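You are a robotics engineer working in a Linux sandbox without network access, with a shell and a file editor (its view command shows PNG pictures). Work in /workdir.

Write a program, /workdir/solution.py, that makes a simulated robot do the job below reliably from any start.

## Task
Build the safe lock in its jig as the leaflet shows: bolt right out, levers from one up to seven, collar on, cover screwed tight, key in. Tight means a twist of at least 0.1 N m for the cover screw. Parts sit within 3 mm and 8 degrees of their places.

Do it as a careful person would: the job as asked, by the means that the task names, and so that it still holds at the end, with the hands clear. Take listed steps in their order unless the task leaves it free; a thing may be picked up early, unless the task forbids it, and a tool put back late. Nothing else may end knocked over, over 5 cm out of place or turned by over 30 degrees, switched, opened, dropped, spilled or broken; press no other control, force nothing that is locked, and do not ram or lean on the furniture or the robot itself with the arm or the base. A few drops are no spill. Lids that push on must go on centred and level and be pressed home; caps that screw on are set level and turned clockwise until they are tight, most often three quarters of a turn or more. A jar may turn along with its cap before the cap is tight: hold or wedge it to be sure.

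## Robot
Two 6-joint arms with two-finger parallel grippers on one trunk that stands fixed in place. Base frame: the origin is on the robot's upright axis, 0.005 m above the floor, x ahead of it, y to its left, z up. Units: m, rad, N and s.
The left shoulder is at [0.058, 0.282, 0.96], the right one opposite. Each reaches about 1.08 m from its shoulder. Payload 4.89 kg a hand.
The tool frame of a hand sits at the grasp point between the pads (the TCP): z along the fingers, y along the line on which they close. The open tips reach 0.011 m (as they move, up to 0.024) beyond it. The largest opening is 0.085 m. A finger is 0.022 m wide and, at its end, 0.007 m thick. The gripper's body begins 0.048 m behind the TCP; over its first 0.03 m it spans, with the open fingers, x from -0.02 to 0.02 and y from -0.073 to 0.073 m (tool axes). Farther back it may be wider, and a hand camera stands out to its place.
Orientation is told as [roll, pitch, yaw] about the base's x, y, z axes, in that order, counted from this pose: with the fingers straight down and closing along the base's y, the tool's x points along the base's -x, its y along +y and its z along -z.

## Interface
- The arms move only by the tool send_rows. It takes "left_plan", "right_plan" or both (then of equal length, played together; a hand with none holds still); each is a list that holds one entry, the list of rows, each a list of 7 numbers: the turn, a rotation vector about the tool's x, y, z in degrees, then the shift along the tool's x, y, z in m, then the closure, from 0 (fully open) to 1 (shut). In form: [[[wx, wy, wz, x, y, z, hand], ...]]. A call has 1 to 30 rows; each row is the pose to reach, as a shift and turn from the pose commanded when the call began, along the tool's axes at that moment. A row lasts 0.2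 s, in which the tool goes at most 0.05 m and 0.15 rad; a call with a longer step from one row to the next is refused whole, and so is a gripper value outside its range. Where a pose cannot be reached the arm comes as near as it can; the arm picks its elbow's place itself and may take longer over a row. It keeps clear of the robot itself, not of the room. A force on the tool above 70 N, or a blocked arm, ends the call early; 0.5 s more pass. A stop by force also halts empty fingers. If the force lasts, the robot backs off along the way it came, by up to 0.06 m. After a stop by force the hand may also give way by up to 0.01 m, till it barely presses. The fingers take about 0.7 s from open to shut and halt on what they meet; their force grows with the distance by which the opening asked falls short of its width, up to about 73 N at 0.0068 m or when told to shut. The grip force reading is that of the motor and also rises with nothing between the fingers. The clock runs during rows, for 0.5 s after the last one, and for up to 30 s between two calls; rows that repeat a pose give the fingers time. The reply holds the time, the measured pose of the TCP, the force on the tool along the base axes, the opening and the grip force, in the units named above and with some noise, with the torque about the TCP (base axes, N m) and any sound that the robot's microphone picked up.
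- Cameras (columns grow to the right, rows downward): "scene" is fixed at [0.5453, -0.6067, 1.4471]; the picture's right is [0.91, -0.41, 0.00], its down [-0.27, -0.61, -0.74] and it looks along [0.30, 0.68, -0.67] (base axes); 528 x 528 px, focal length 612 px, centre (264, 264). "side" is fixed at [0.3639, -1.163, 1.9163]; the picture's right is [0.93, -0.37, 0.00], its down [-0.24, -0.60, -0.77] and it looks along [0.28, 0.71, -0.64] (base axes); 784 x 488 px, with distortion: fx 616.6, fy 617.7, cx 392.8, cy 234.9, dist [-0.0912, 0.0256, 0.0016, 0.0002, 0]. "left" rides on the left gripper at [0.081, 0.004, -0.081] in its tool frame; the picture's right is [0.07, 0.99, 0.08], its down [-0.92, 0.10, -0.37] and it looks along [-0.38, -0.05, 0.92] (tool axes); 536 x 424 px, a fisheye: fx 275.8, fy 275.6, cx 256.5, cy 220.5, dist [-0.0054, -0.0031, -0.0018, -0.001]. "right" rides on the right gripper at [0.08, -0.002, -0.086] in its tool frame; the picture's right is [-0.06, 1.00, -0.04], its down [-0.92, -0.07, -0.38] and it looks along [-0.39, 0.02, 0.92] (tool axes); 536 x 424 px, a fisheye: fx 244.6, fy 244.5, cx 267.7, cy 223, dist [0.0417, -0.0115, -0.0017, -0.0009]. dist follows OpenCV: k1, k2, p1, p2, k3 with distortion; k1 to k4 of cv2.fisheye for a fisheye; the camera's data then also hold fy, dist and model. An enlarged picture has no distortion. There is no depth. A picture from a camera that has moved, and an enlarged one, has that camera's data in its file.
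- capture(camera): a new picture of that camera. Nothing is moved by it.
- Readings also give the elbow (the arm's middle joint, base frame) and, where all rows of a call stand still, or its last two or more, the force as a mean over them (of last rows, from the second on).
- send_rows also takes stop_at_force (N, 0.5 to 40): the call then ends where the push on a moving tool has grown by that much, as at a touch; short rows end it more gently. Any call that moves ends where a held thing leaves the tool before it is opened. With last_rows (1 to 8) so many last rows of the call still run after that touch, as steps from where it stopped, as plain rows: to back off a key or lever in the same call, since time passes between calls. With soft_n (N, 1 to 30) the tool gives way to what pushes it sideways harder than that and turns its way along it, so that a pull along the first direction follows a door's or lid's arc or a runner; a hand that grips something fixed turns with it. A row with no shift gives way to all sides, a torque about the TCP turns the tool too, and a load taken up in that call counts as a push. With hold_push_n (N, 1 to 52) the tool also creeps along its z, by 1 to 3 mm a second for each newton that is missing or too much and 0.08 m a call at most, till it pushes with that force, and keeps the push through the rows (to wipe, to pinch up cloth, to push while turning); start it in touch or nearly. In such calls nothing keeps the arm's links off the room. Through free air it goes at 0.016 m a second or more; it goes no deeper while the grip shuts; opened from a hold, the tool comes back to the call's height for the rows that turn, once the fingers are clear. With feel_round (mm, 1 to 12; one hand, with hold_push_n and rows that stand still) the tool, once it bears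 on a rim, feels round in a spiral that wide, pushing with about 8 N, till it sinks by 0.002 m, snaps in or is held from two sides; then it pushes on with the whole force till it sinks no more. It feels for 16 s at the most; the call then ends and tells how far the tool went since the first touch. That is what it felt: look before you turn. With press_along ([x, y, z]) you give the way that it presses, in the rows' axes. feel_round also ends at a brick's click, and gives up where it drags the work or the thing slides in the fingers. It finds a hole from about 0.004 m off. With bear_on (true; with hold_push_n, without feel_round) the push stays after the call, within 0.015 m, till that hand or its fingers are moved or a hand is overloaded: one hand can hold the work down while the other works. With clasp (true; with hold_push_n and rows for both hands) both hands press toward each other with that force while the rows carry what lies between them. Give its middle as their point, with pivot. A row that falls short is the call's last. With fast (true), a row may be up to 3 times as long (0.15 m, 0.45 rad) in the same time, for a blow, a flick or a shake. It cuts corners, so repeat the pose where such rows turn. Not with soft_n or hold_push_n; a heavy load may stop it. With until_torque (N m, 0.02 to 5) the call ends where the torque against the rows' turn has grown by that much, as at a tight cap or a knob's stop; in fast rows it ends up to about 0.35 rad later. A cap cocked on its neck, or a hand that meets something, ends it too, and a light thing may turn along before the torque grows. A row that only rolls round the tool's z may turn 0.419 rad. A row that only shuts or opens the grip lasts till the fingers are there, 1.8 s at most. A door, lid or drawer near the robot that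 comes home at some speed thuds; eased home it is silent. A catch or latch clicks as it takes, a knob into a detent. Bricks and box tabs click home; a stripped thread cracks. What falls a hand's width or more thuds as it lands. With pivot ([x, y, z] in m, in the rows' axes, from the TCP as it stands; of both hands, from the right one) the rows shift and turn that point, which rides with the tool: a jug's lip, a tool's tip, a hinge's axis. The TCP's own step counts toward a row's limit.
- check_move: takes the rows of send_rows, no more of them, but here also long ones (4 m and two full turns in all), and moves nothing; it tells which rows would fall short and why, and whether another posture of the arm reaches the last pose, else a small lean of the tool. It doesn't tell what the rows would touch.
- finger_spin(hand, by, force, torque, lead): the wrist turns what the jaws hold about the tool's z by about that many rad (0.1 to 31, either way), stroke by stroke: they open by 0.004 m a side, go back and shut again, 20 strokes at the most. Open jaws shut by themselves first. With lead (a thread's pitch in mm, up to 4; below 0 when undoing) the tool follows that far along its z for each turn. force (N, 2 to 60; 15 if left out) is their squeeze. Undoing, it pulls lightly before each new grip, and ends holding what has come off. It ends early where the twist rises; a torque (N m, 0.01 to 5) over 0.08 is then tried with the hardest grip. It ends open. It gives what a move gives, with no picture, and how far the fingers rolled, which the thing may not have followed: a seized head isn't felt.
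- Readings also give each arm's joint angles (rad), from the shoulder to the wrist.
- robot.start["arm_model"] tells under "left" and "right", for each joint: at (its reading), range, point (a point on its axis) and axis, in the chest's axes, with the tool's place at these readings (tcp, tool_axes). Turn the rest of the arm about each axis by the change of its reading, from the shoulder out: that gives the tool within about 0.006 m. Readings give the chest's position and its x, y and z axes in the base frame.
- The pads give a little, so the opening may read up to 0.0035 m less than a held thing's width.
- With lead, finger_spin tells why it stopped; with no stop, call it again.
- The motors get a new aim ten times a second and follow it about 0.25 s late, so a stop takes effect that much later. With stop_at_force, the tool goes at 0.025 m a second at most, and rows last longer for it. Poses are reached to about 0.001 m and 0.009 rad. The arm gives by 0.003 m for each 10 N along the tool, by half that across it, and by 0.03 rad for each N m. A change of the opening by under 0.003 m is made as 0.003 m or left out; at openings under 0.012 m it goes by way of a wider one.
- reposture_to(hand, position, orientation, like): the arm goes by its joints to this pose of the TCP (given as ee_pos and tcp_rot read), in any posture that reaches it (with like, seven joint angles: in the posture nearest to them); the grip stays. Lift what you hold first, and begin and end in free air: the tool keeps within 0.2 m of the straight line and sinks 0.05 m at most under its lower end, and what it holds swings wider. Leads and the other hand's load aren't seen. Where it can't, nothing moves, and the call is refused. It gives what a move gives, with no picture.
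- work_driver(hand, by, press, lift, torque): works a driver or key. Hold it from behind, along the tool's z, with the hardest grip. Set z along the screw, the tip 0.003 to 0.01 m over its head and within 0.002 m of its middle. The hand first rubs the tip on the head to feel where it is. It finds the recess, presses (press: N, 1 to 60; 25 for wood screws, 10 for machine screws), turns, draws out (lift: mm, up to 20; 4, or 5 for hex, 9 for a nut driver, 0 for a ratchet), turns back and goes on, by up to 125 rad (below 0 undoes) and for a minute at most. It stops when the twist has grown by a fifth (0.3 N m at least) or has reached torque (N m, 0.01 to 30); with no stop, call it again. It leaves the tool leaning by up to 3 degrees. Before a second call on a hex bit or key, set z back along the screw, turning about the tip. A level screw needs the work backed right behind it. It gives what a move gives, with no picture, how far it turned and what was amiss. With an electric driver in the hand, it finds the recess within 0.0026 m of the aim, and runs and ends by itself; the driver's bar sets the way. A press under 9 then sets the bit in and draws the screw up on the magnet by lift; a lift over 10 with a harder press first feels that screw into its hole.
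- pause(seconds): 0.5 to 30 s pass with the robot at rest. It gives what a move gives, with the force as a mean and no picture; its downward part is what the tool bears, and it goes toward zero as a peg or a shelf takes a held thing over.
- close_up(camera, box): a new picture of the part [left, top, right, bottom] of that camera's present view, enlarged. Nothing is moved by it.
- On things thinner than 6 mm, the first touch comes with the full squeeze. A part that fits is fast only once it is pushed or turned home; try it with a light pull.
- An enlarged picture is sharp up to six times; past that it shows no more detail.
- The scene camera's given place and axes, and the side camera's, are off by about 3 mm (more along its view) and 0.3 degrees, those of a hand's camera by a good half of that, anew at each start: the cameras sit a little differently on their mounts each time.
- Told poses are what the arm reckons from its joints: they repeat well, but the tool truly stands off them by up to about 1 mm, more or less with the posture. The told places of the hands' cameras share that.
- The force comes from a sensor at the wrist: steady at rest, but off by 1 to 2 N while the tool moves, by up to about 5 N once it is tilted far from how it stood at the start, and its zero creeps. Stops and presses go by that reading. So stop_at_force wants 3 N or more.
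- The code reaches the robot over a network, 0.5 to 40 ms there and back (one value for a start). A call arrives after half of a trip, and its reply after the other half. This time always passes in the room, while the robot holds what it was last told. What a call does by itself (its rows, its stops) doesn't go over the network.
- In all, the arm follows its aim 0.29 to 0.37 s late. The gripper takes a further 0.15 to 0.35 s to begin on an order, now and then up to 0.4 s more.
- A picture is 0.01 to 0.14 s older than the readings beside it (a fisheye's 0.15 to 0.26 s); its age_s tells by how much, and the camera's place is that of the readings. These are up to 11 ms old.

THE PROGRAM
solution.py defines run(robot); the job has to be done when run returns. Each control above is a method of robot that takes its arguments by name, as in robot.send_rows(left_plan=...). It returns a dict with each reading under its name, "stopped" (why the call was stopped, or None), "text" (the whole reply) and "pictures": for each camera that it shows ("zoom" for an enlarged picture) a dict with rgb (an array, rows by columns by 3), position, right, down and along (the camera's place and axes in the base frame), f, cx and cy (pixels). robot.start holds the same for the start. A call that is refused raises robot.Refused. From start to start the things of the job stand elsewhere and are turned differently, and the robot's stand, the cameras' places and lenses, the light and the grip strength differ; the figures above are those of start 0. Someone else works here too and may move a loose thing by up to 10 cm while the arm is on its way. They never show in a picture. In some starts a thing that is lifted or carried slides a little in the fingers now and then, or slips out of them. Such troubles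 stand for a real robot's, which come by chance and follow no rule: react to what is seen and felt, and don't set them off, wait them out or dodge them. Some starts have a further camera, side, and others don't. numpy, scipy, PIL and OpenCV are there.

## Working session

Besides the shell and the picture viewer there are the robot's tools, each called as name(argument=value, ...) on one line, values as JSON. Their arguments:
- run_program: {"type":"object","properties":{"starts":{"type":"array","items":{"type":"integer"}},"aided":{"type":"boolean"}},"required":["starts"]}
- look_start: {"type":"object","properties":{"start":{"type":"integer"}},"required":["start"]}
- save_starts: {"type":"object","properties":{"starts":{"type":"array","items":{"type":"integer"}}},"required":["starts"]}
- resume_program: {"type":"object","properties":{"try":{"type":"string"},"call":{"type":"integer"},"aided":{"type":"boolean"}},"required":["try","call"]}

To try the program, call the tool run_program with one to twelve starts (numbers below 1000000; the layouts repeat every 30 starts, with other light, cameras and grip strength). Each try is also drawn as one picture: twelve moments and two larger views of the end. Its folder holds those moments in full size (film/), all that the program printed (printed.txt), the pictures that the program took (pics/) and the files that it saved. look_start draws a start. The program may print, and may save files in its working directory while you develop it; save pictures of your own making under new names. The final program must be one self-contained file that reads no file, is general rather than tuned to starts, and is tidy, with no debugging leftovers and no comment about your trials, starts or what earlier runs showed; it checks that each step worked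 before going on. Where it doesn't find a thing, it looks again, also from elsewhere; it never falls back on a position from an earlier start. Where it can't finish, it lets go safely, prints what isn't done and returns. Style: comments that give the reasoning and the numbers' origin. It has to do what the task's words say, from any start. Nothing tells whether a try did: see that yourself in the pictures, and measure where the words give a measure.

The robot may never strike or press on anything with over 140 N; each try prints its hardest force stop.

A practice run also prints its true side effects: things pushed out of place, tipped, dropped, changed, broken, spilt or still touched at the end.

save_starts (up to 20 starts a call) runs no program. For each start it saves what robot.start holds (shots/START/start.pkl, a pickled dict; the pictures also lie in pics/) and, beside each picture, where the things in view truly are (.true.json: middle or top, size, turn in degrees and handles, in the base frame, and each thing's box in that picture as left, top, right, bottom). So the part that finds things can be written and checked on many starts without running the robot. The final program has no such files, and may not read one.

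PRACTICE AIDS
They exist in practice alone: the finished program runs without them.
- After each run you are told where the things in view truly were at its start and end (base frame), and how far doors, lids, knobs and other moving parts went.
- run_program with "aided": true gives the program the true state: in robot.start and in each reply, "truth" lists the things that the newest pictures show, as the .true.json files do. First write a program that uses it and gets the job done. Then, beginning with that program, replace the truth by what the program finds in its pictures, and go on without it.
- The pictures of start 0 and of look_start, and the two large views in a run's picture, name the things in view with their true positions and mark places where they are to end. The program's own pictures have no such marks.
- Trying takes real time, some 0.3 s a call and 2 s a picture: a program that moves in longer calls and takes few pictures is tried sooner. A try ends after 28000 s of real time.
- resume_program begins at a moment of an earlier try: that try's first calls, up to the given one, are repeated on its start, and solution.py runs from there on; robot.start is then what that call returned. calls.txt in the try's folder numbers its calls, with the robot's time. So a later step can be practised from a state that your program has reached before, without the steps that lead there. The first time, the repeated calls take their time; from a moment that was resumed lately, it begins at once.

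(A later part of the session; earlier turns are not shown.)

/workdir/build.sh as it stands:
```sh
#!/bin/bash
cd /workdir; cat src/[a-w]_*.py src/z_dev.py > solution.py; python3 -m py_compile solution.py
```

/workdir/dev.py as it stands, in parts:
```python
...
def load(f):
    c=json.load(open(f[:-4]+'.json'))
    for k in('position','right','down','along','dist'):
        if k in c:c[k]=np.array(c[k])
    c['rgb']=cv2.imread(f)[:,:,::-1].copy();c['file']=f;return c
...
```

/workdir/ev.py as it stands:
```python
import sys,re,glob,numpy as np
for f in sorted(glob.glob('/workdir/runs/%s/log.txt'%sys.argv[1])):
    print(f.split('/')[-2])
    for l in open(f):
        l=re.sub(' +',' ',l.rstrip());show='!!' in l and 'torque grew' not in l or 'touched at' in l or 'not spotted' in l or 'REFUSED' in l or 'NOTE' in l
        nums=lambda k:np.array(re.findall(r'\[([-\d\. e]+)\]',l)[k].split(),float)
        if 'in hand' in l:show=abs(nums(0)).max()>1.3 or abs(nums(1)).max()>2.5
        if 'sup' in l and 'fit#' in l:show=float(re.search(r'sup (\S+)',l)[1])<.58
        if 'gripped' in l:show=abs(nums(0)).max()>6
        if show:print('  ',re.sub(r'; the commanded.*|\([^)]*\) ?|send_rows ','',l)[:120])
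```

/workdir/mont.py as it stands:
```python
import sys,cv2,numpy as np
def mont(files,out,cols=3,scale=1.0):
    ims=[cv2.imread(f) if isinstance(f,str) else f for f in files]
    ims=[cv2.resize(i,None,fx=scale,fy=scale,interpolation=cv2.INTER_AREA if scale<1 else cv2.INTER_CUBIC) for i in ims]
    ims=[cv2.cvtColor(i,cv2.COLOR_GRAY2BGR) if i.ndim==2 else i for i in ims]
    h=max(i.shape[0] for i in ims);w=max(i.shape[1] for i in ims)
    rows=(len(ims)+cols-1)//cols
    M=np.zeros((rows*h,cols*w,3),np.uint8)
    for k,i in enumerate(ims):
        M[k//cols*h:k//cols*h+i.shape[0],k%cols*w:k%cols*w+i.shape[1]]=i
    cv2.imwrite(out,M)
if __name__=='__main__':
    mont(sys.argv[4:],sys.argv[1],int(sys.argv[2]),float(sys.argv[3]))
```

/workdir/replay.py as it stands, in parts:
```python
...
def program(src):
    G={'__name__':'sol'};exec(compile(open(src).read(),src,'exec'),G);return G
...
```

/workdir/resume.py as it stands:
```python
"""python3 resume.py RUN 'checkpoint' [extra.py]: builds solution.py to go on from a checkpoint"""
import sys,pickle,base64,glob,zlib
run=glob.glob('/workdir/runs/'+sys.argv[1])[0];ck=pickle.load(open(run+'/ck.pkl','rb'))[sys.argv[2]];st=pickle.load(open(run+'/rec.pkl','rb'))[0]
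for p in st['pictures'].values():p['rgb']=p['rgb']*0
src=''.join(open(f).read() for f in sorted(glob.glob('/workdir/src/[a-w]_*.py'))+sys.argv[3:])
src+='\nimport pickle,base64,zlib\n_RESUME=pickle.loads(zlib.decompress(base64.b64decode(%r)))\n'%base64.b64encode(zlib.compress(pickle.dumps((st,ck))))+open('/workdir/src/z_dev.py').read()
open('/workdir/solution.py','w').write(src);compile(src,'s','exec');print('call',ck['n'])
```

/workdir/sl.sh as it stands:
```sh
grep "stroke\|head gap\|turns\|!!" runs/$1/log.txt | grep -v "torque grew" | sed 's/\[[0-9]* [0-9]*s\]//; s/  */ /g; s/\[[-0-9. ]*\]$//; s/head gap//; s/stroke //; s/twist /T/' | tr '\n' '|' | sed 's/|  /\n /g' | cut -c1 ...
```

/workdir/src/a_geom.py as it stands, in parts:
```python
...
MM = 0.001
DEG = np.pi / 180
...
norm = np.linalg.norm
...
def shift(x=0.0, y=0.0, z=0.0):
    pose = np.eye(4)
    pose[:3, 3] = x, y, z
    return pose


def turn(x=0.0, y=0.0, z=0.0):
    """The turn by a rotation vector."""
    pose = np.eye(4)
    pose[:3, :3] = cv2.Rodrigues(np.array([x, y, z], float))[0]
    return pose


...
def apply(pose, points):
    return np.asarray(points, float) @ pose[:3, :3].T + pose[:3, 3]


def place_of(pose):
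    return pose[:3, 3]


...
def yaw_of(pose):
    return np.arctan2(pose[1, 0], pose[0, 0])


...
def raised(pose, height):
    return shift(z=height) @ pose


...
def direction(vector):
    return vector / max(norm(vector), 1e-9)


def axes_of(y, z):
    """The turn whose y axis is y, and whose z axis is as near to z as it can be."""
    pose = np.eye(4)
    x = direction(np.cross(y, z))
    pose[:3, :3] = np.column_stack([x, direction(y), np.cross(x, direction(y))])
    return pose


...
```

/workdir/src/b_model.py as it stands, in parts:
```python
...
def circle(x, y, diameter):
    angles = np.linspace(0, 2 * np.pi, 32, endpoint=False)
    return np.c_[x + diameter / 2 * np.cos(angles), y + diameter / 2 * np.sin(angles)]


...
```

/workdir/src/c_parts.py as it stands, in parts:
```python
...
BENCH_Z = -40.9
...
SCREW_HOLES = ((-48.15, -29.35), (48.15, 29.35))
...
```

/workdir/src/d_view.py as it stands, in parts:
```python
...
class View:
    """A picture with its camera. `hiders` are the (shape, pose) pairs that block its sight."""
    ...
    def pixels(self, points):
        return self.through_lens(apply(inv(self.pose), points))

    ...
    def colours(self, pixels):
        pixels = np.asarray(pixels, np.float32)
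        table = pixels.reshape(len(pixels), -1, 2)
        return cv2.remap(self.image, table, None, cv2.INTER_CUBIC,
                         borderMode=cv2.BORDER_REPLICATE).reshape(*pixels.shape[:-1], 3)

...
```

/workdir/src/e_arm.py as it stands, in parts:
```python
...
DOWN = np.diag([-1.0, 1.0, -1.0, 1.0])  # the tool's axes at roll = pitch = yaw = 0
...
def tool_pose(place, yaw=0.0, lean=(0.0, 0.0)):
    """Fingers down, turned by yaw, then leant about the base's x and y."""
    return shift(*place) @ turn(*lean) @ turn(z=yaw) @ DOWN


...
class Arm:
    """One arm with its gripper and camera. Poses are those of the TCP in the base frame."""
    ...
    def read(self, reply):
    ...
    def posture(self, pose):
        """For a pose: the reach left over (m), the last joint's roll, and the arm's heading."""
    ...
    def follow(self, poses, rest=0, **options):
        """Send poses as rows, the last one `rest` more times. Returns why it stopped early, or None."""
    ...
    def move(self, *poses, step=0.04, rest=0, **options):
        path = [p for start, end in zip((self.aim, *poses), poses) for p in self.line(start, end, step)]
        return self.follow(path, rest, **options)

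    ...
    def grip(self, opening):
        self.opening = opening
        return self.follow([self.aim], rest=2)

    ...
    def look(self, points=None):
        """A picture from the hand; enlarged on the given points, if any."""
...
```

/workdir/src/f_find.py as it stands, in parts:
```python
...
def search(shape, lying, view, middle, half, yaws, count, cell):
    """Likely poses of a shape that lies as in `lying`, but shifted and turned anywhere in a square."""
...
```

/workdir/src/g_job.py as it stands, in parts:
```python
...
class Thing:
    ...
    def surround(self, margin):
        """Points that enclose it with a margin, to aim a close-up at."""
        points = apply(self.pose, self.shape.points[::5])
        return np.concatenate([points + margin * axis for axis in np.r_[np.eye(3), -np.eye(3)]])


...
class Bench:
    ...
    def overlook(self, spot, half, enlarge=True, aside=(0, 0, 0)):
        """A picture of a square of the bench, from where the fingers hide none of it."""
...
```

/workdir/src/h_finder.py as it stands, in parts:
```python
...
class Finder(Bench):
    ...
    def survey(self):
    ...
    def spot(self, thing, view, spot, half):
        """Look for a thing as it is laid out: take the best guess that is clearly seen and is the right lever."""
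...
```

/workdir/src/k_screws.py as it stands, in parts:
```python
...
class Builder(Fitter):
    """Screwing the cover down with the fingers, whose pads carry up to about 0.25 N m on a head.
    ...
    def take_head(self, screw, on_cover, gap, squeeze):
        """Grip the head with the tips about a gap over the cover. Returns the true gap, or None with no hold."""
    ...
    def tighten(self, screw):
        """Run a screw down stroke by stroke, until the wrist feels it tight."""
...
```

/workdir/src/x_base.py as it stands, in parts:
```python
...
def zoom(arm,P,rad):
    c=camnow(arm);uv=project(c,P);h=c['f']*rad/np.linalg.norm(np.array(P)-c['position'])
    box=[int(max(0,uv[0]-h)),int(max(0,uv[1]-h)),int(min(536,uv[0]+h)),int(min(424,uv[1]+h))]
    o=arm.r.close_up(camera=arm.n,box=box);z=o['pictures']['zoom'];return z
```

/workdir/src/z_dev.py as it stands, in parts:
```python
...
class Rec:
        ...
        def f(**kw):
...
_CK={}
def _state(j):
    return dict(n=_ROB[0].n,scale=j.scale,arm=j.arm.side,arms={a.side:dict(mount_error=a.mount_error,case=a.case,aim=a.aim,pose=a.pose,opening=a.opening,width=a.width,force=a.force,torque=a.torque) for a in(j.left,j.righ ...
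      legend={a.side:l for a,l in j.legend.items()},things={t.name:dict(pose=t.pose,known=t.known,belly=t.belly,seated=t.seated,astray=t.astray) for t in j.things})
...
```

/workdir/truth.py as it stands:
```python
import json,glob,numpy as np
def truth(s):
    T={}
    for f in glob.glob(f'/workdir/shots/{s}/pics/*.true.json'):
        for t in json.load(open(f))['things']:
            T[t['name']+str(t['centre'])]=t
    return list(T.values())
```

run_program(starts=[1,2,7,12], aided=true)

```text
start 1: the program ran to its end; ended at 1091 s after 653 calls; force stops 0; side effects: none; picture: runs/018_start1/film.png
truly, at the start (base frame, m): red marked lever middle [0.861, 0.138, 0.754], turned -95.0 degrees; white marked lever middle [0.804, 0.142, 0.754], turned -97.0 degrees; green marked lever middle [0.874, 0.225, 0.754], turned -96.0 degrees; yellow marked lever middle [0.761, 0.238, 0.754], turned -99.0 degrees; blue marked lever middle [0.924, 0.201, 0.753], turned -99.0 degrees; orange marked lever middle [0.813, 0.231, 0.754], turned -97.0 degrees; black marked lever middle [0.758, 0.141, 0.754], turned -85.0 degrees; lever collar middle [0.921, 0.137, 0.755], turned -95.0 degrees; lock bolt middle [0.641, -0.224, 0.746], turned -103.0 degrees; lock cover middle [0.752, -0.252, 0.742], turned 79.0 degrees; safe key middle [0.916, -0.231, 0.784], turned -95.0 degrees; cover screw middle [0.907, -0.274, 0.762], turned -95.0 degrees; cover screw middle [0.904, -0.317, 0.762], turned -95.0 degrees
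truly, at the end (base frame, m): red marked lever middle [0.858, -0.044, 0.754], turned -95.0 degrees; white marked lever middle [0.856, -0.044, 0.756], turned -95.0 degrees; green marked lever middle [0.859, -0.044, 0.759], turned -95.0 degrees; yellow marked lever middle [0.857, -0.044, 0.761], turned -95.0 degrees; blue marked lever middle [0.859, -0.044, 0.763], turned -95.0 degrees; orange marked lever middle [0.857, -0.044, 0.766], turned -95.0 degrees; black marked lever middle [0.858, -0.044, 0.768], turned -95.0 degrees; lever collar middle [0.862, -0.019, 0.771], turned -163.0 degrees; lock bolt middle [0.857, -0.07, 0.762], turned -95.0 degrees; lock cover middle [0.851, -0.053, 0.782], turned -95.0 degrees; safe key middle [0.83, -0.051, 0.794], turned -93.0 degrees; cover screw middle [0.826, -0.003, 0.773], turned -131.0 degrees; cover screw middle [0.876, -0.103, 0.773], turned -44.0 degrees; stubby screwdriver middle [0.829, -0.375, 0.751], turned 25.0 degrees
screw 1 False
screw 2 False

start 2: the program ran to its end; ended at 713 s after 382 calls; force stops 0; side effects: none; picture: runs/018_start2/film.png
truly, at the start (base frame, m): red marked lever middle [0.774, 0.35, 0.751], turned -98.0 degrees; white marked lever middle [0.819, 0.433, 0.751], turned -85.0 degrees; green marked lever middle [0.765, 0.424, 0.751], turned -91.0 degrees; yellow marked lever middle [0.715, 0.416, 0.751], turned -80.0 degrees; blue marked lever middle [0.878, 0.438, 0.751], turned -86.0 degrees; orange marked lever middle [0.823, 0.334, 0.751], turned -82.0 degrees; black marked lever middle [0.718, 0.324, 0.751], turned -85.0 degrees; lever collar middle [0.886, 0.338, 0.752], turned -85.0 degrees; lock bolt middle [0.725, -0.045, 0.744], turned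 -68.0 degrees; lock cover middle [0.847, -0.086, 0.739], turned 96.0 degrees; safe key middle [0.941, -0.026, 0.782], turned -85.0 degrees; cover screw middle [0.941, -0.069, 0.76], turned -85.0 degrees; cover screw middle [0.944, -0.112, 0.76], turned -85.0 degrees
truly, at the end (base frame, m): red marked lever middle [0.854, 0.149, 0.752], turned -85.0 degrees; white marked lever middle [0.853, 0.15, 0.754], turned -85.0 degrees; green marked lever middle [0.855, 0.15, 0.756], turned -85.0 degrees; yellow marked lever middle [0.853, 0.15, 0.759], turned -85.0 degrees; blue marked lever middle [0.855, 0.149, 0.761], turned -84.0 degrees; orange marked lever middle [0.853, 0.15, 0.763], turned -85.0 degrees; black marked lever middle [0.854, 0.149, 0.766], turned -85.0 degrees; lever collar middle [0.852, 0.174, 0.769], turned 108.0 degrees; lock bolt middle [0.858, 0.125, 0.759], turned -85.0 degrees; lock cover middle [0.849, 0.139, 0.78], turned -85.0 degrees; safe key middle [0.83, 0.138, 0.791], turned -85.0 degrees; cover screw middle [0.815, 0.185, 0.771], turned 122.0 degrees; cover screw middle [0.882, 0.094, 0.771], turned 176.0 degrees; stubby screwdriver middle [0.831, -0.254, 0.748], turned -9.0 degrees
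screw 1 True
screw 2 True

start 7: the program ran to its end; ended at 902 s after 501 calls; force stops 0; side effects: none; picture: runs/018_start7/film.png
truly, at the start (base frame, m): red marked lever middle [0.928, 0.28, 0.75], turned -92.0 degrees; white marked lever middle [0.873, 0.293, 0.75], turned -96.0 degrees; green marked lever middle [0.761, 0.229, 0.75], turned 76.0 degrees; yellow marked lever middle [0.762, 0.31, 0.75], turned -95.0 degrees; blue marked lever middle [0.817, 0.293, 0.75], turned -91.0 degrees; orange marked lever middle [0.804, 0.208, 0.75], turned -85.0 degrees; black marked lever middle [0.867, 0.215, 0.75], turned 82.0 degrees; lever collar middle [0.923, 0.196, 0.751], turned -95.0 degrees; lock bolt middle [0.687, -0.078, 0.743], turned -134.0 degrees; lock cover middle [0.834, -0.164, 0.738], turned -99.0 degrees; safe key middle [0.917, -0.171, 0.781], turned -95.0 degrees; cover screw middle [0.909, -0.215, 0.759], turned -95.0 degrees; cover screw middle [0.905, -0.259, 0.759], turned -95.0 degrees; stubby screwdriver middle [0.804, -0.355, 0.747], turned -25.0 degrees
truly, at the end (base frame, m): red marked lever middle [0.86, 0.016, 0.75], turned -95.0 degrees; white marked lever middle [0.858, 0.015, 0.753], turned -95.0 degrees; green marked lever middle [0.861, 0.015, 0.755], turned -95.0 degrees; yellow marked lever middle [0.859, 0.016, 0.757], turned -95.0 degrees; blue marked lever middle [0.86, 0.015, 0.76], turned -95.0 degrees; orange marked lever middle [0.859, 0.015, 0.762], turned -95.0 degrees; black marked lever middle [0.86, 0.015, 0.765], turned -95.0 degrees; lever collar middle [0.863, 0.04, 0.768], turned 110.0 degrees; lock bolt middle [0.859, -0.011, 0.758], turned -95.0 degrees; lock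 cover middle [0.852, 0.006, 0.779], turned -95.0 degrees; safe key middle [0.831, 0.008, 0.791], turned -94.0 degrees; cover screw middle [0.827, 0.057, 0.77], turned 45.0 degrees; cover screw middle [0.878, -0.046, 0.77], turned 147.0 degrees; stubby screwdriver middle [0.804, -0.355, 0.747], turned -25.0 degrees
screw 1 True
screw 2 True

start 12: the program ran to its end; ended at 410 s after 245 calls; force stops 1, the hardest at 202 N; side effects: lever screw is still touched; picture: runs/018_start12/film.png
truly, at the start (base frame, m): red marked lever middle [0.853, 0.28, 0.761], turned -96.0 degrees; white marked lever middle [0.849, 0.199, 0.761], turned -105.0 degrees; green marked lever middle [0.795, 0.283, 0.761], turned 93.0 degrees; yellow marked lever middle [0.9, 0.288, 0.761], turned 98.0 degrees; blue marked lever middle [0.737, 0.286, 0.761], turned 87.0 degrees; orange marked lever middle [0.737, 0.196, 0.761], turned 87.0 degrees; black marked lever middle [0.793, 0.185, 0.761], turned -96.0 degrees; lever collar middle [0.9, 0.181, 0.762], turned -92.0 degrees; lock bolt middle [0.641, -0.307, 0.753], turned 59.0 degrees; lock cover middle [0.776, -0.28, 0.749], turned -180.0 degrees; safe key middle [0.913, -0.186, 0.792], turned -92.0 degrees; cover screw middle [0.906, -0.23, 0.77], turned -92.0 degrees; cover screw middle [0.905, -0.274, 0.77], turned -92.0 degrees; stubby screwdriver middle [0.871, -0.424, 0.758], turned 63.0 degrees
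truly, at the end (base frame, m): red marked lever middle [0.846, -0.002, 0.761], turned -92.0 degrees; white marked lever middle [0.845, -0.003, 0.763], turned -92.0 degrees; green marked lever middle [0.847, -0.003, 0.766], turned -92.0 degrees; yellow marked lever middle [0.845, -0.003, 0.768], turned -92.0 degrees; blue marked lever middle [0.847, -0.002, 0.771], turned -92.0 degrees; orange marked lever middle [0.844, -0.002, 0.773], turned -92.0 degrees; black marked lever middle [0.846, -0.003, 0.776], turned -92.0 degrees; lever collar middle [0.848, 0.022, 0.779], turned 99.0 degrees; lock bolt middle [0.846, -0.029, 0.769], turned -92.0 degrees; lock cover middle [0.839, -0.012, 0.79], turned -92.0 degrees; safe key middle [0.913, -0.186, 0.792], turned -92.0 degrees; cover screw middle [0.811, 0.037, 0.787], turned -135.0 degrees; cover screw middle [0.867, -0.062, 0.787], turned 168.0 degrees; leaflet middle [1.123, -0.15, 0.877], turned -104.0 degrees
Trouble('the cover was not felt beside screw 1')
```

```bash
cd /workdir && python3 ev.py '018*'
```

```text
018_start1
   [145 246s] fit#55 look_at_load sup 0.48 moved 0.6mm 0.7deg
   [145 246s] in hand lever 6 [-0.25 0.02 3.12] [ 0.4 5.02 -0.09] w 29.6
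   [163 269s] fit#61 look_at_load sup 0.42 moved 0.6mm 1.1deg
   [163 269s] in hand lever 7 [ 0.36 -0.04 2.77] [ 0.17 5.29 -0.06] w 26.8
   [187 308s] fit#70 look_closely sup 0.10 moved 0.6mm 0.6deg
   [193 324s] NOTE astray cover True 11.5s err [ 0. -0.5 -0.1] yaw 84/84 tilt 0/0
018_start12
   [131 240s] in hand lever 5 [0.73 0.3 1.21] [ 0.08 2.76 -0.26] w 26.7
   [149 272s] fit#55 look_at_load sup 0.46 moved 0.5mm 0.9deg
   [149 272s] in hand lever 6 [ 1.34 -0.4 1.95] [0.33 3.97 0.08] w 30.4
   [245 410s] !! ['stopped in row 3 : the force on the tool passed its limit at 202 N 
018_start2
   [83 154s] !! ['stopped in row 4 : the held thing left the tool
   [83 154s] NOTE slipped lever 2
   [89 177s] NOTE astray lever 2 True 25.0s err [ 0. -0.2 0.7] yaw -89/-88 tilt 2/0
   [98 192s] fit#37 look_at_load sup 0.47 moved 0.8mm 1.1deg
   [98 192s] in hand lever 2 [ 0.84 -0.49 2.65] [-0.39 5.14 0.51] w 30.9
   [113 215s] in hand lever 3 [ 1.02 -0.11 1.16] [0.3 2.9 0.09] w 25.6
018_start7
   [50 101s] !! ['stopped in row 3 : the held thing left the tool
   [50 101s] NOTE slipped bolt
   [56 121s] NOTE astray bolt True 18.4s err [0.8 0.5 0.4] yaw -131/-131 tilt 0/0
```

```bash
cd /workdir && tail -24 runs/018_start12/log.txt | head -8 | cut -c1-220; cat > calls.py <<'E'
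import pickle,numpy as np,sys
st,c=pickle.load(open('/workdir/runs/%s/rec.pkl'%sys.argv[1],'rb'))
for i in range(int(sys.argv[2])-1,min(len(c),int(sys.argv[3]))):
    n,kw,o=c[i]
    if n!='send_rows':print(i+1,n);continue
    side='left' if 'left_plan' in kw else 'right'
    r=np.array(kw[side+'_plan'][0]);print(i+1,side[0],len(r),np.round(r[-1,:3]).astype(int),np.round(r[-1,3:6]*1e3,1),'o%.1f'%((1-r[-1,6])*85),np.round(np.array(o[side+'_ee_pos'])*1e3,1),'w%.1f'%(o[side+'_gripper_width']*1e3),o[side+'_contact_force'],o[side+'_torque'][2],(o['stopped'] or '')[11:60])
E
python3 calls.py 018_start12 238 245; grep -A9 "== lever 6" runs/018_start1/log.txt | cut -c1-230
```

```text
[232 390s] in hand screw 2 [0.08 0.13 0.1 ] [-0.32  0.08 -0.03] w 9.9
[233 390s]   fit#82 look_at_case sup 0.93 (839.5 -12.9 783.5 y-92.1 t0.2) moved 0.4mm 0.2deg
[233 390s] aligned [ 0.13 -0.47]
[235 394s]     touch z 815.20 F 2.5
[235 394s] lowered to 6.7 of 2.5 [-0.9   2.4   2.57]
[238 397s]   fit#83 check_seat sup 0.95 (867.4 -62.5 779.3 y163.1 t0.4) moved 1.1mm 0.5deg
[238 397s] SEATED? screw 2 [ 0.16 -0.13  6.62] [0.47 0.22 0.15]
[238 397s] strokes right [ 0. -0.] 3.1936424814279367 -2.4063575185720683
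238 close_up
239 r 7 [  1   0 -10] [ 32.1 109.9  10.8] o14.3 [811.6  37.4 827.5] w13.5 [0.6, 1.0, 0.8] 0.02 
240 close_up
241 r 10 [   0    0 -160] [ 0. -0.  0.] o14.3 [811.6  37.3 827.3] w13.5 [0.0, 0.5, 1.0] 0.02 
242 r 3 [0 0 0] [-0.1  0.2 -0. ] o14.3 [811.6  37.3 827.3] w13.5 [-0.3, 0.1, 0.7] 0.02 
243 r 19 [0 0 0] [ 0. -0. 22.] o14.3 [811.8  37.1 810.2] w13.5 [-0.5, 0.6, 1.0] 0.03 row 19 (right hand): the force on the tool change
244 r 3 [0 0 0] [0.  0.  0.9] o14.3 [811.8  37.1 810.1] w13.5 [-0.5, 0.6, 2.9] 0.04 
245 r 3 [0 0 0] [0.  0.  0.9] o14.3 [809.8  35.3 814.7] w15.2 [0.3, 8.3, 3.2] 0.01 row 3 (right hand): the force on the tool passed 
[136 233s] ===== lever 6
[136 233s] grip lever 6 left cost 0.5 {'point': array([29.61, -2.52, -3.  ]), 'yaw': 3.142, 'width': 0.029, 'pitch': 0.14, 'opening': 0.035, 'cost': 0.419}
[138 236s]   fit#53 look_closely sup 0.77 (817.9 255.5 752.4 y-97.0 t0.5) moved 0.4mm 1.0deg
[141 241s] gripped lever 6 width 29.6 of 29.5 17.3 [ 0.14  0.   -0.03]
[143 242s]   fit#54 look_at_load sup 0.77 (817.5 255.9 779.1 y-97.2 t0.2) moved 0.6mm 0.6deg
[143 242s] in hand lever 6 [-0.25  0.24 -0.47] [ 0.01 -0.55  0.34] w 29.6
[145 246s]   fit#55 look_at_load sup 0.48 (860.3 -19.1 784.8 y-95.1 t0.4) moved 0.6mm 0.7deg
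[145 246s]   fit#56 look_at_load sup 0.84 (860.4 -19.8 781.5 y-95.3 t5.2) moved 3.1mm 5.0deg
[145 246s] in hand lever 6 [-0.25  0.02  3.12] [ 0.4   5.02 -0.09] w 29.6
[146 246s]   fit#57 look_at_case sup 0.98 (851.0 -53.1 774.4 y-95.0 t0.0) moved 0.2mm 0.0deg
```

```bash
cd /workdir && ls runs/018_start12/film; python3 - <<'E'
import pickle
st,c=pickle.load(open('/workdir/runs/018_start12/rec.pkl','rb'))
print(c[244][2]['text'][:700]); print(c[242][2]['text'][:300])
E
python3 fits.py 018_start12 v/a.png 1 500 c240
```

```text
00_0s.png
01_18s.png
02_44s.png
03_70s.png
04_92s.png
05_121s.png
06_155s.png
07_188s.png
08_228s.png
09_277s.png
10_350s.png
11_410s.png
clock: 409.6
left_ee_pos: [0.5504, 0.5004, 0.9907]
left_tcp_rot: [0.002, 0.0, -0.005]
left_contact_force: [-0.6, 0.3, 0.1]
left_mean force: [-0.36, 1.03, 0.23]
left_torque: [-0.02, -0.06, 0.01]
left_gripper_width: 0.0188
left_grip_force: 0.1
left_joint angles: [-0.433, 0.042, 0.0, 1.927, 1.969, 1.574, -0.438]
left_elbow: [0.0791, 0.421, 1.3848]
right_ee_pos: [0.8098, 0.0353, 0.8147]
right_tcp_rot: [0.021, -0.005, -3.088]
right_contact_force: [0.3, 8.3, 3.2]
right_mean force: [-25.93, -21.64, 88.32]
right_torque: [0.15, 0.02, 0.01]
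right_gripper_width: 0.0152
right_grip_force: 4.0
right_joint angles: [0.396, 1.143, 0.0, 0.63, 1.759, 1.588, -2.798]
right_elbow: [0.4139, -0.2639, 1.1359]
right 
clock: 407.4
left_ee_pos: [0.5505, 0.5001, 0.9908]
left_tcp_rot: [0.003, 0.0, -0.005]
left_contact_force: [-0.6, 1.2, 0.2]
left_torque: [-0.15, -0.07, 0.0]
left_gripper_width: 0.0188
left_grip_force: 0.1
left_joint angles: [-0.433, 0.04, 0.0, 1.929, 1.969, 1.574, -0.438]
left_elbow: [0.0791, 0.421, 
```

View /workdir/v/a.png

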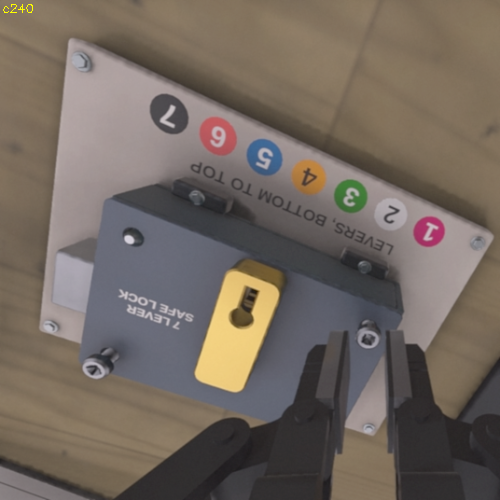

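```bash
cd /workdir
cat > solution.py <<'E'
import numpy as np
def run(robot):
    c=1-14.3/85
    def go(z,n=3,x=0,y=0):
        o=robot.send_rows(right_plan=[[[0,0,0,x*1e-3,y*1e-3,z*1e-3,c]]*n])
        return o
    out=[]
    for k in range(40):
        row=[]
        for z in (.9,.9,.9,-2.7):
            o=go(z);row.append('%.1f/%.0f'%(o['right_ee_pos'][2]*1e3-810,o['right_mean force'][2]))
            if o['stopped']:print(k,z,o['stopped'],o['right_mean force'],o['right_ee_pos']);print(out[-3:]);return
        out.append(' '.join(row))
    print('none',out[::6])
E
```

```text
(no output)
```

resume_program(try="018_start12", call=243)

```text
start 12: the program ran to its end; ended at 410 s after 2 calls; force stops 1, the hardest at 202 N; side effects: lever screw is still touched; picture: runs/019_start12/film.png
truly, at the start (base frame, m): red marked lever middle [0.853, 0.28, 0.761], turned -96.0 degrees; white marked lever middle [0.849, 0.199, 0.761], turned -105.0 degrees; green marked lever middle [0.795, 0.283, 0.761], turned 93.0 degrees; yellow marked lever middle [0.9, 0.288, 0.761], turned 98.0 degrees; blue marked lever middle [0.737, 0.286, 0.761], turned 87.0 degrees; orange marked lever middle [0.737, 0.196, 0.761], turned 87.0 degrees; black marked lever middle [0.793, 0.185, 0.761], turned -96.0 degrees; lever collar middle [0.9, 0.181, 0.762], turned -92.0 degrees; lock bolt middle [0.641, -0.307, 0.753], turned 59.0 degrees; lock cover middle [0.776, -0.28, 0.749], turned -180.0 degrees; safe key middle [0.913, -0.186, 0.792], turned -92.0 degrees; cover screw middle [0.906, -0.23, 0.77], turned -92.0 degrees; cover screw middle [0.905, -0.274, 0.77], turned -92.0 degrees; stubby screwdriver middle [0.871, -0.424, 0.758], turned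 63.0 degrees
truly, at the end (base frame, m): red marked lever middle [0.846, -0.002, 0.761], turned -92.0 degrees; white marked lever middle [0.845, -0.003, 0.763], turned -92.0 degrees; green marked lever middle [0.847, -0.003, 0.766], turned -92.0 degrees; yellow marked lever middle [0.845, -0.003, 0.768], turned -92.0 degrees; blue marked lever middle [0.847, -0.002, 0.771], turned -92.0 degrees; orange marked lever middle [0.844, -0.002, 0.773], turned -92.0 degrees; black marked lever middle [0.846, -0.003, 0.776], turned -92.0 degrees; lever collar middle [0.848, 0.022, 0.779], turned 99.0 degrees; lock bolt middle [0.846, -0.029, 0.769], turned -92.0 degrees; lock cover middle [0.839, -0.012, 0.79], turned -92.0 degrees; safe key middle [0.913, -0.186, 0.792], turned -92.0 degrees; cover screw middle [0.811, 0.037, 0.787], turned -135.0 degrees; cover screw middle [0.867, -0.062, 0.787], turned 168.0 degrees; leaflet middle [1.123, -0.15, 0.877], turned -104.0 degrees
0 0.9 stopped in row 3 (right hand): the force on the tool passed its limit at 202 N (the readings are from after the stop); the commanded pose is now the measured one [-21.74, -17.94, 74.26] [0.8099, 0.0353, 0.8147]
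[]
```

```bash
cd /workdir && cat > /tmp/x.py <<'E'
def run(robot):
    job=Builder(robot);job.survey();arm=job.right
    arm.opening=.0143
    arm.read(robot.pause(seconds=.5));arm.aim=arm.pose
    base=tool_pose(place_of(arm.pose),yaw_of(arm.pose@DOWN));base[2,3]=.8101
    rng=np.random.default_rng(0)
    for k in range(24):
        d=rng.normal(0,.3,2)*(k>3)
        p=shift(*d*MM)@base
        if k:arm.move(raised(p,3*MM),raised(p,.5*MM),step=.002,rest=1)
        row=[]
        for z in (-.5,-1.2,-2,-3):
            s=arm.move(raised(p,z*MM),rest=2);row.append('%.1f/%.0f'%(arm.pose[2,3]/MM-810,arm.force[2]))
            if s:row.append(s[60:85]);break
        print(k,np.round(d,1),*row)
E
python3 resume.py 018_start12 'after screw 2' /tmp/x.py
```

```text
call 238
```

resume_program(try="018_start12", call=243)

```text
start 12: the program ran to its end; ended at 568 s after 120 calls; force stops 2, the hardest at 150 N; side effects: lever cover is still touched; picture: runs/020_start12/film.png
truly, at the start (base frame, m): red marked lever middle [0.853, 0.28, 0.761], turned -96.0 degrees; white marked lever middle [0.849, 0.199, 0.761], turned -105.0 degrees; green marked lever middle [0.795, 0.283, 0.761], turned 93.0 degrees; yellow marked lever middle [0.9, 0.288, 0.761], turned 98.0 degrees; blue marked lever middle [0.737, 0.286, 0.761], turned 87.0 degrees; orange marked lever middle [0.737, 0.196, 0.761], turned 87.0 degrees; black marked lever middle [0.793, 0.185, 0.761], turned -96.0 degrees; lever collar middle [0.9, 0.181, 0.762], turned -92.0 degrees; lock bolt middle [0.641, -0.307, 0.753], turned 59.0 degrees; lock cover middle [0.776, -0.28, 0.749], turned -180.0 degrees; safe key middle [0.913, -0.186, 0.792], turned -92.0 degrees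; cover screw middle [0.906, -0.23, 0.77], turned -92.0 degrees; cover screw middle [0.905, -0.274, 0.77], turned -92.0 degrees; stubby screwdriver middle [0.871, -0.424, 0.758], turned 63.0 degrees
truly, at the end (base frame, m): lock bolt middle [0.846, -0.029, 0.769], turned -92.0 degrees; lock cover middle [0.839, -0.013, 0.79], turned -92.0 degrees; safe key middle [0.913, -0.186, 0.792], turned -92.0 degrees; cover screw middle [0.811, 0.037, 0.787], turned -136.0 degrees; cover screw middle [0.867, -0.062, 0.787], turned 168.0 degrees; leaflet middle [1.123, -0.15, 0.877], turned -104.0 degrees
0 [ 0. -0.] 0.0/2 0.0/3 0.0/5 0.0/6
1 [0. 0.] 0.1/3 0.0/3 0.0/5 0.0/7
2 [-0.  0.] 0.0/1 -0.1/3 -0.1/5 -0.1/7
3 [0. 0.] 0.1/1 0.0/3 0.0/5 0.1/3 its limit at 95 N (the re
4 [-0.2 -0.4] 0.1/2 0.0/3 0.0/5 0.0/6
5 [-0.2  0. ] 0.2/1 0.1/3 0.1/5 0.1/7
6 [-0.7 -0.1] 0.2/2 0.1/3 0.1/5 0.1/7
7 [-0.4 -0.2] 0.2/2 0.1/3 0.1/4 0.1/6
8 [-0.2 -0.1] 0.2/2 0.1/3 0.1/5 0.1/7
9 [0.1 0.3] 0.2/2 0.1/3 0.1/5 0.1/7
10 [-0.   0.4] 0.2/2 0.1/3 0.1/5 0.1/7
11 [-0.2  0.1] 0.2/3 0.1/3 0.1/5 0.1/7
12 [0.3 0. ] 0.1/4 -0.1/5 -0.1/6 -0.1/7
13 [-0.2 -0.3] 0.0/2 -0.1/4 -0.1/5 -0.1/6
14 [-0.1  0.1] -0.1/3 -0.1/5 -0.1/5 -0.1/6
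15 [-0.3 -0.1] -0.1/3 -0.1/5 -0.1/5 -0.1/6
16 [-0.   0.2] -0.1/3 -0.1/5 -0.1/5 -0.1/7
17 [0.1 0.1] 0.0/3 0.0/5 0.0/5 0.0/6
18 [-0.2 -0. ] 0.0/3 0.0/5 0.0/5 0.0/6
19 [0.2 0.4] 0.2/3 0.1/5 0.1/5 0.1/8
20 [-0.4  0.5] -0.1/3 -0.1/5 -0.1/5 -0.1/6
21 [0.4 0.2] -0.1/2 -0.1/5 -0.1/5 -0.1/6
22 [ 0.1 -0.1] -0.1/2 -0.1/5 -0.1/5 -0.1/6
23 [0.4 0.6] 0.0/3 0.0/5 0.0/5 0.0/7
```

```bash
cd /workdir && for s in 1 2 7; do echo $s; ./sl.sh 018_start$s | grep wring | sed 's/| strokes.*//; s/w [0-9.]* //; s/| wring \[0. //' | tail -4; done; python3 - <<'E'
import pickle,glob,re,numpy as np
for r in sorted(glob.glob('runs/01[2-8]*')):
    try:L=open(r+'/log.txt').read()
    except: continue
    sc=float(re.search(r'END scale (\S+)',L)[1]);out=[]
    for m in re.finditer(r'strokes (\w+).*\n.*look_at_case sup \S+ \(\S+ \S+ (\S+) .*\n(?:.*touch z (\S+).*\n)+',L):
        out.append('%s %.2f'%(m[1],float(m[3])-23.9-float(m[2])-2.7*sc))
    if out:print(r[5:],out)
E
```

```text
1
 0.10>0.10 g 36 | wring [ 0. -0.01 0.09 0.11 0.08 0.06] .
 0.10>0.20 g 37 0. 0.05 0.11 0.07 0.07] .
 0.10>0.20 g 37 | wring [ 0. -0.01 0.04 0.07 0.07 0.05] .
 0.40>0.50 g 36 | wring [ 0. -0.01 0.03 0.1 0.09 0.07] .|
2
 0.10>0.10 g 30 0.06 0.15 0.19] .
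 0.40>0.30 g 29 0.08 0.12 0.07 0.07 0.12] .
 0.40>0.30 g 31 0.19] .|
7
 0.50>0.60 g 20 | wring [ 0. 0.01 -0.03 0. 0. -0.01] .
 0.40>0.50 g 20 0.05 0.1 0.16 0.11 0.15] .
 0.30>0.60 g 21 0.16 0.14 0.15 0.11 0.13] .
 0.40>0.70 g 32 0.23] .|
012_start10 ['right 1.41', 'right 0.51']
012_start11 ['right 0.79', 'left 1.29']
012_start3 ['right 0.42']
012_start30 ['right 0.73', 'right 0.03']
012_start4 ['right 0.30', 'right 0.20']
012_start6 ['right 0.41', 'right -0.09']
012_start9 ['right 0.62', 'right 0.32']
014_start11 ['right 0.69', 'left 1.19']
015_start3 ['right 0.82', 'right 0.92']
016_start10 ['right 1.01', 'right 0.51']
018_start1 ['right 0.84', 'right 0.54']
018_start12 ['right 0.17']
018_start2 ['left 0.20', 'left 0.30']
018_start7 ['right 0.95', 'right -0.05']
```

```bash
cd /workdir && cat > /tmp/x.py <<'E'
def run(robot):
    job = Builder(robot)
    job.survey()
    global WRINGS
    WRINGS=((10*MM,0.05),)
    screw=job.screws[0]
    keep={}
    th=Builder.take_head
    def t(self,s,oc,g,q):keep['oc']=oc;return th(self,s,oc,g,q)
    Builder.take_head=t
    job.tighten(screw)
    arm=job.arm;oc=keep['oc'];spot=place_of(oc)
    _CK['seated']=_state(job);_CK['seated']['oc']=oc
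    def angle():
        o=robot.capture(camera=arm.side)
        return [x['yaw'] for x in o['truth'] if x['name']=='cover screw' and norm(np.array(x['centre'][:2])-spot[:2])<.01]
    print('start',angle())
    arm.look(screw.surround(.004))
    def trial(name,f):
        job.take_head(screw,oc,.45*MM,10*MM);g=arm.reply[arm.side+'_grip_force']
        r=f();arm.grip(screw.width+4*MM);arm.move(raised(arm.aim,.018),rest=1);print(name,g,np.round(r,2),angle())
    def steps(n=8,a=.06,side=(0,0,0)):
        out=[];base=arm.aim
        if any(side):arm.move(base@shift(*side),step=.002,rest=1);print(arm.force,arm.width)
        for k in range(n):
            arm.follow([base@turn(z=a*(k+1))@shift(*side)]);out.append(arm.torque[2])
        if any(side):arm.move(base@turn(z=a*n),step=.002)
        return out
    def quick(a,n,**kw):
        arm.follow([arm.aim@turn(z=a*(k+1)) for k in range(n)],**kw);return arm.torque[2]
    trial('steps',steps);trial('steps',steps)
    trial('quick',lambda:quick(.4,4));trial('quick',lambda:quick(.4,4))
    trial('side y',lambda:steps(side=(0,.004,0)))
    trial('side y',lambda:steps(side=(0,.008,0)))
    spot2=np.array([.829,-.375,.751]);job.overlook(spot2,.06);job.overlook(spot2,.06,aside=(0,.1,-.03));arm.look([spot2+.04*np.array([np.cos(.436),np.sin(.436),0])])
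E
python3 resume.py 018_start1 'after screw 2' /tmp/x.py
```

```text
call 245
```

resume_program(try="018_start1", call=245, aided=true)

```text
start 1: the program ran to its end; ended at 667 s after 164 calls; force stops 0; side effects: none; picture: runs/021_start1/film.png
truly, at the start (base frame, m): red marked lever middle [0.861, 0.138, 0.754], turned -95.0 degrees; white marked lever middle [0.804, 0.142, 0.754], turned -97.0 degrees; green marked lever middle [0.874, 0.225, 0.754], turned -96.0 degrees; yellow marked lever middle [0.761, 0.238, 0.754], turned -99.0 degrees; blue marked lever middle [0.924, 0.201, 0.753], turned -99.0 degrees; orange marked lever middle [0.813, 0.231, 0.754], turned -97.0 degrees; black marked lever middle [0.758, 0.141, 0.754], turned -85.0 degrees; lever collar middle [0.921, 0.137, 0.755], turned -95.0 degrees; lock bolt middle [0.641, -0.224, 0.746], turned -103.0 degrees; lock cover middle [0.752, -0.252, 0.742], turned 79.0 degrees; safe key middle [0.916, -0.231, 0.784], turned -95.0 degrees; cover screw middle [0.907, -0.274, 0.762], turned -95.0 degrees; cover screw middle [0.904, -0.317, 0.762], turned -95.0 degrees
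truly, at the end (base frame, m): red marked lever middle [0.858, -0.044, 0.754], turned -95.0 degrees; white marked lever middle [0.856, -0.044, 0.756], turned -95.0 degrees; green marked lever middle [0.859, -0.044, 0.759], turned -95.0 degrees; yellow marked lever middle [0.857, -0.044, 0.761], turned -95.0 degrees; blue marked lever middle [0.859, -0.044, 0.763], turned -95.0 degrees; orange marked lever middle [0.857, -0.044, 0.766], turned -95.0 degrees; black marked lever middle [0.858, -0.044, 0.768], turned -95.0 degrees; lever collar middle [0.862, -0.019, 0.771], turned -163.0 degrees; lock bolt middle [0.857, -0.07, 0.762], turned -95.0 degrees; lock cover middle [0.851, -0.053, 0.782], turned -95.0 degrees; safe key middle [0.916, -0.231, 0.784], turned -95.0 degrees; cover screw middle [0.826, -0.003, 0.773], turned -132.0 degrees; cover screw middle [0.876, -0.103, 0.779], turned 160.0 degrees; stubby screwdriver middle [0.829, -0.375, 0.751], turned 25.0 degrees; leaflet middle [1.092, -0.091, 0.866], turned -93.0 degrees
start [-127.0]
steps 36.9 [-0.04 -0.01  0.02  0.08  0.09  0.09  0.05  0.06] [-129.0]
steps 36.9 [-0.01 -0.01  0.01  0.03  0.08  0.1   0.08  0.07] [-129.0]
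quick 36.8 0.02 [-132.0]
quick 36.8 0.03 [-132.0]
[ 2.7 10.3  1.1] 0.0104
side y 37.6 [-0.02 -0.02 -0.02  0.02  0.03  0.11  0.1   0.05] [-132.0]
[ 4.3 19.8  1. ] 0.0104
side y 37.3 [-0.03 -0.08 -0.05 -0.01  0.05  0.07  0.1   0.09] [-132.0]
```

```bash
cd /workdir && python3 mont.py v/a.png 2 0.9 $(ls runs/021_start1/pics/*zoom.png | tail -4)
```

```text
(no output)
```

View /workdir/v/a.png

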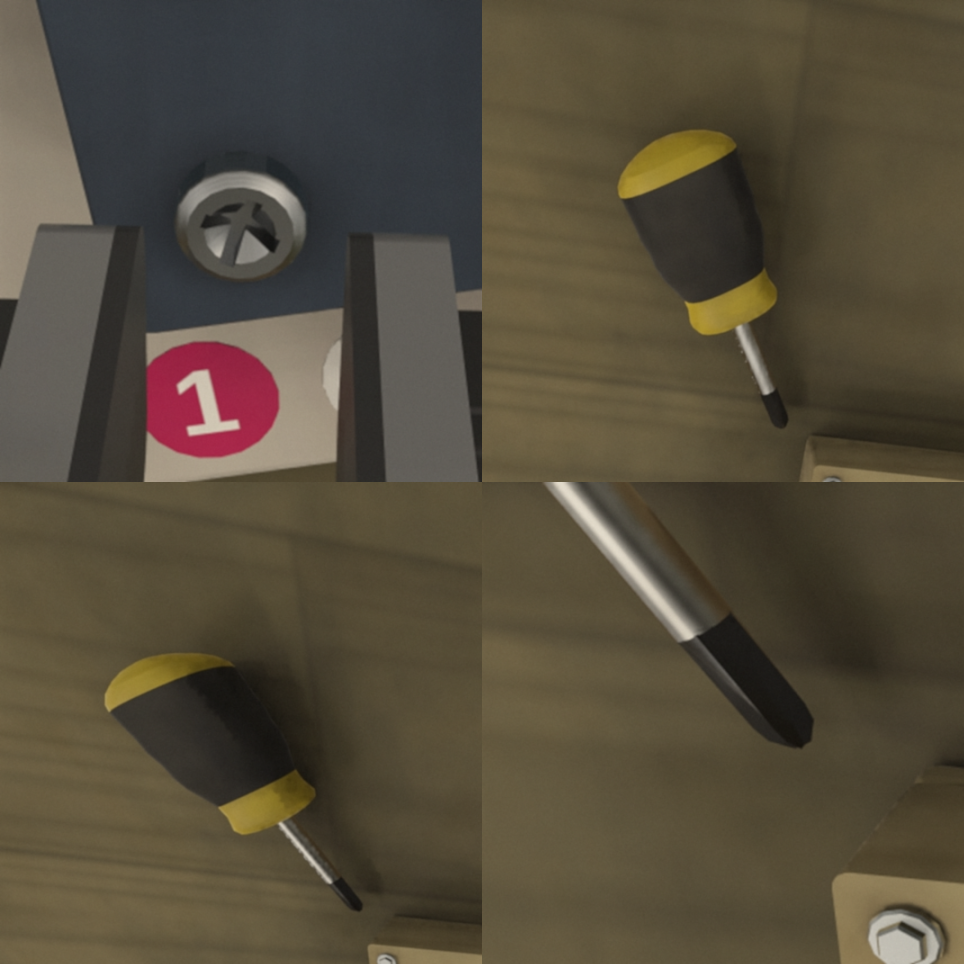

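```bash
cd /workdir
mkdir -p old; cp src/k_screws.py old/k_screws_fingers.py; ./build.sh; cat > /tmp/b.py <<'E'
from replay import *
from truth import truth
import types
G=program('solution.py');globals().update({k:v for k,v in G.items() if not k.startswith('__')})
for s in list(range(20)):
    f=f'shots/{s}/start.pkl'
    if not os.path.exists(f):continue
    st=pickle.load(open(f,'rb'));rob=types.SimpleNamespace(start=st)
    T=truth(s);c=[t for t in T if 'collar' in t['name']]
    if not c:print(s,'no collar');continue
    c=c[0];case=shift(*c['centre'])@turn(z=c['yaw']*DEG)@shift(.195,-.0533,.021)
    out=[]
    for h in SCREW_HOLES:
        p=apply(case,np.array([*h,2.7+4+6])*MM)
        out.append([round(Arm(rob,a).posture(tool_pose(p+(0,0,.078)))[0]/MM) for a in('left','right')])
    print(s,np.round(place_of(case),3),out)
a=Arm(rob,'left');print(a.span,a.hand_length,a.wrist_link,a.sideways)
E
python3 - < /tmp/b.py
```

```text
0 [ 0.83 -0.02  0.78] [[69, 42], [-26, 40]]
1 [ 0.85 -0.05  0.78] [[39, 41], [-56, 38]]
2 [0.85 0.14 0.77] [[121, -55], [28, -57]]
3 [0.86 0.02 0.78] [[60, 0], [-37, -10]]
4 [ 0.84 -0.08  0.79] [[34, 64], [-63, 57]]
5 [ 0.91 -0.11  0.78] [[-38, 16], [-133, 3]]
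6 [ 0.86 -0.02  0.79] [[44, 15], [-52, 8]]
7 [0.85 0.01 0.77] [[64, 10], [-26, 14]]
8 [ 0.85 -0.07  0.78] [[26, 46], [-68, 43]]
9 [ 0.84 -0.06  0.78] [[53, 62], [-49, 44]]
10 [0.85 0.01 0.79] [[68, 10], [-21, 16]]
11 [0.83 0.07 0.78] [[115, 5], [16, -5]]
12 [ 0.84 -0.01  0.78] [[67, 31], [-28, 28]]
13 [ 0.88 -0.08  0.79] [[-1, 24], [-100, 9]]
14 [ 0.82 -0.04  0.78] [[69, 60], [-23, 64]]
15 [ 0.83 -0.04  0.79] [[62, 51], [-40, 34]]
16 [ 0.85 -0.05  0.78] [[41, 41], [-54, 38]]
17 [ 0.85 -0.05  0.77] [[44, 47], [-55, 34]]
18 [0.83 0.08 0.79] [[109, -11], [16, -10]]
19 [ 0.81 -0.06  0.78] [[66, 78], [-34, 68]]
0.8169146500133402 0.24211260999999998 0.10000269416941178 -0.13397876
```

```bash
cd /workdir && cat > drv.py <<'E'
from replay import *
G=program('solution.py');globals().update({k:v for k,v in G.items() if not k.startswith('__')})
def views(run,n):
    st,c=pickle.load(open(f'runs/{run}/rec.pkl','rb'));ck=list(pickle.load(open(f'runs/{run}/ck.pkl','rb')).values())[-1]
    P=[(k['camera'],o['pictures']['zoom']) for _,k,o in c if 'zoom' in o.get('pictures',{})][-n:];F=sorted(glob.glob(f'runs/{run}/pics/*zoom.png'))[-n:]
    V=[]
    for (s,p),f in zip(P,F):p['rgb']=cv2.imread(f)[:,:,::-1].copy();V.append(View(p,ck['arms'][s]['mount_error']))
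    return V,ck
E
cat > /tmp/b.py <<'E'
from drv import *
V,ck=views('021_start1',3);sc=ck['scale'];top=ck['things']['jig']['pose'][2,3]+BENCH_Z*sc*MM;print(sc,top,[v.size for v in V])
def tri(px):
    r=least_squares(lambda p:np.concatenate([V[i].pixels(p)-np.array(q)/.9 for i,q in px]),[.83,-.37,.75]);print(r.x,r.fun);return r.x
tip=tri([(0,(784-482,427)),(1,(360,909-482)),(2,(808-482,745-482))]);blk=tri([(0,(770-482,394)),(1,(337,881-482)),(2,(706-482,629-482))]);root=tri([(0,(741-482,325)),(1,(284,822-482))])
ax=direction(tip-root);F=shift(*tip)@axes_of(np.cross((0,0,1),-ax),np.cross(-ax,np.cross((0,0,1),-ax)));print(F,np.arcsin(ax[2])/DEG)
X,Y=np.meshgrid(np.arange(-3,97,.1),np.arange(-20,20,.1));ims=[]
for v in V[:2]:
    im=v.colours(v.pixels(apply(F,np.dstack([X,Y,0*X])*sc*MM)));im=np.ascontiguousarray((255*np.clip(im/200,0,1)**.7).astype(np.uint8)[:,:,::-1])
    for x in range(0,96,5):
        for y in range(-15,16,5):cv2.circle(im,(x*10+30,y*10+200),1,(0,0,255),-1)
        if x%10==0:cv2.putText(im,str(x),(x*10+22,395),0,.45,(0,0,255))
    ims.append(im)
mont(ims,'v/a.png',1)
E
python3 - < /tmp/b.py
```

```text
0.986910423890486 0.7349584382344116 [array([536, 536]), array([536, 536]), array([536, 536])]
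[ 0.87 -0.36  0.74] [ 0.01  0.06  1.49  1.97 -0.39 -0.54]
[ 0.86 -0.36  0.74] [-0.25 -4.09 -2.29 -0.12  0.68  1.3 ]
[ 0.84 -0.37  0.75] [-0.06 -2.38  0.07  2.77]
[[-0.9   0.4   0.18  0.87]
 [-0.39 -0.92  0.08 -0.36]
 [ 0.19  0.    0.98  0.74]
 [ 0.    0.    0.    1.  ]] -11.11671557650065
```

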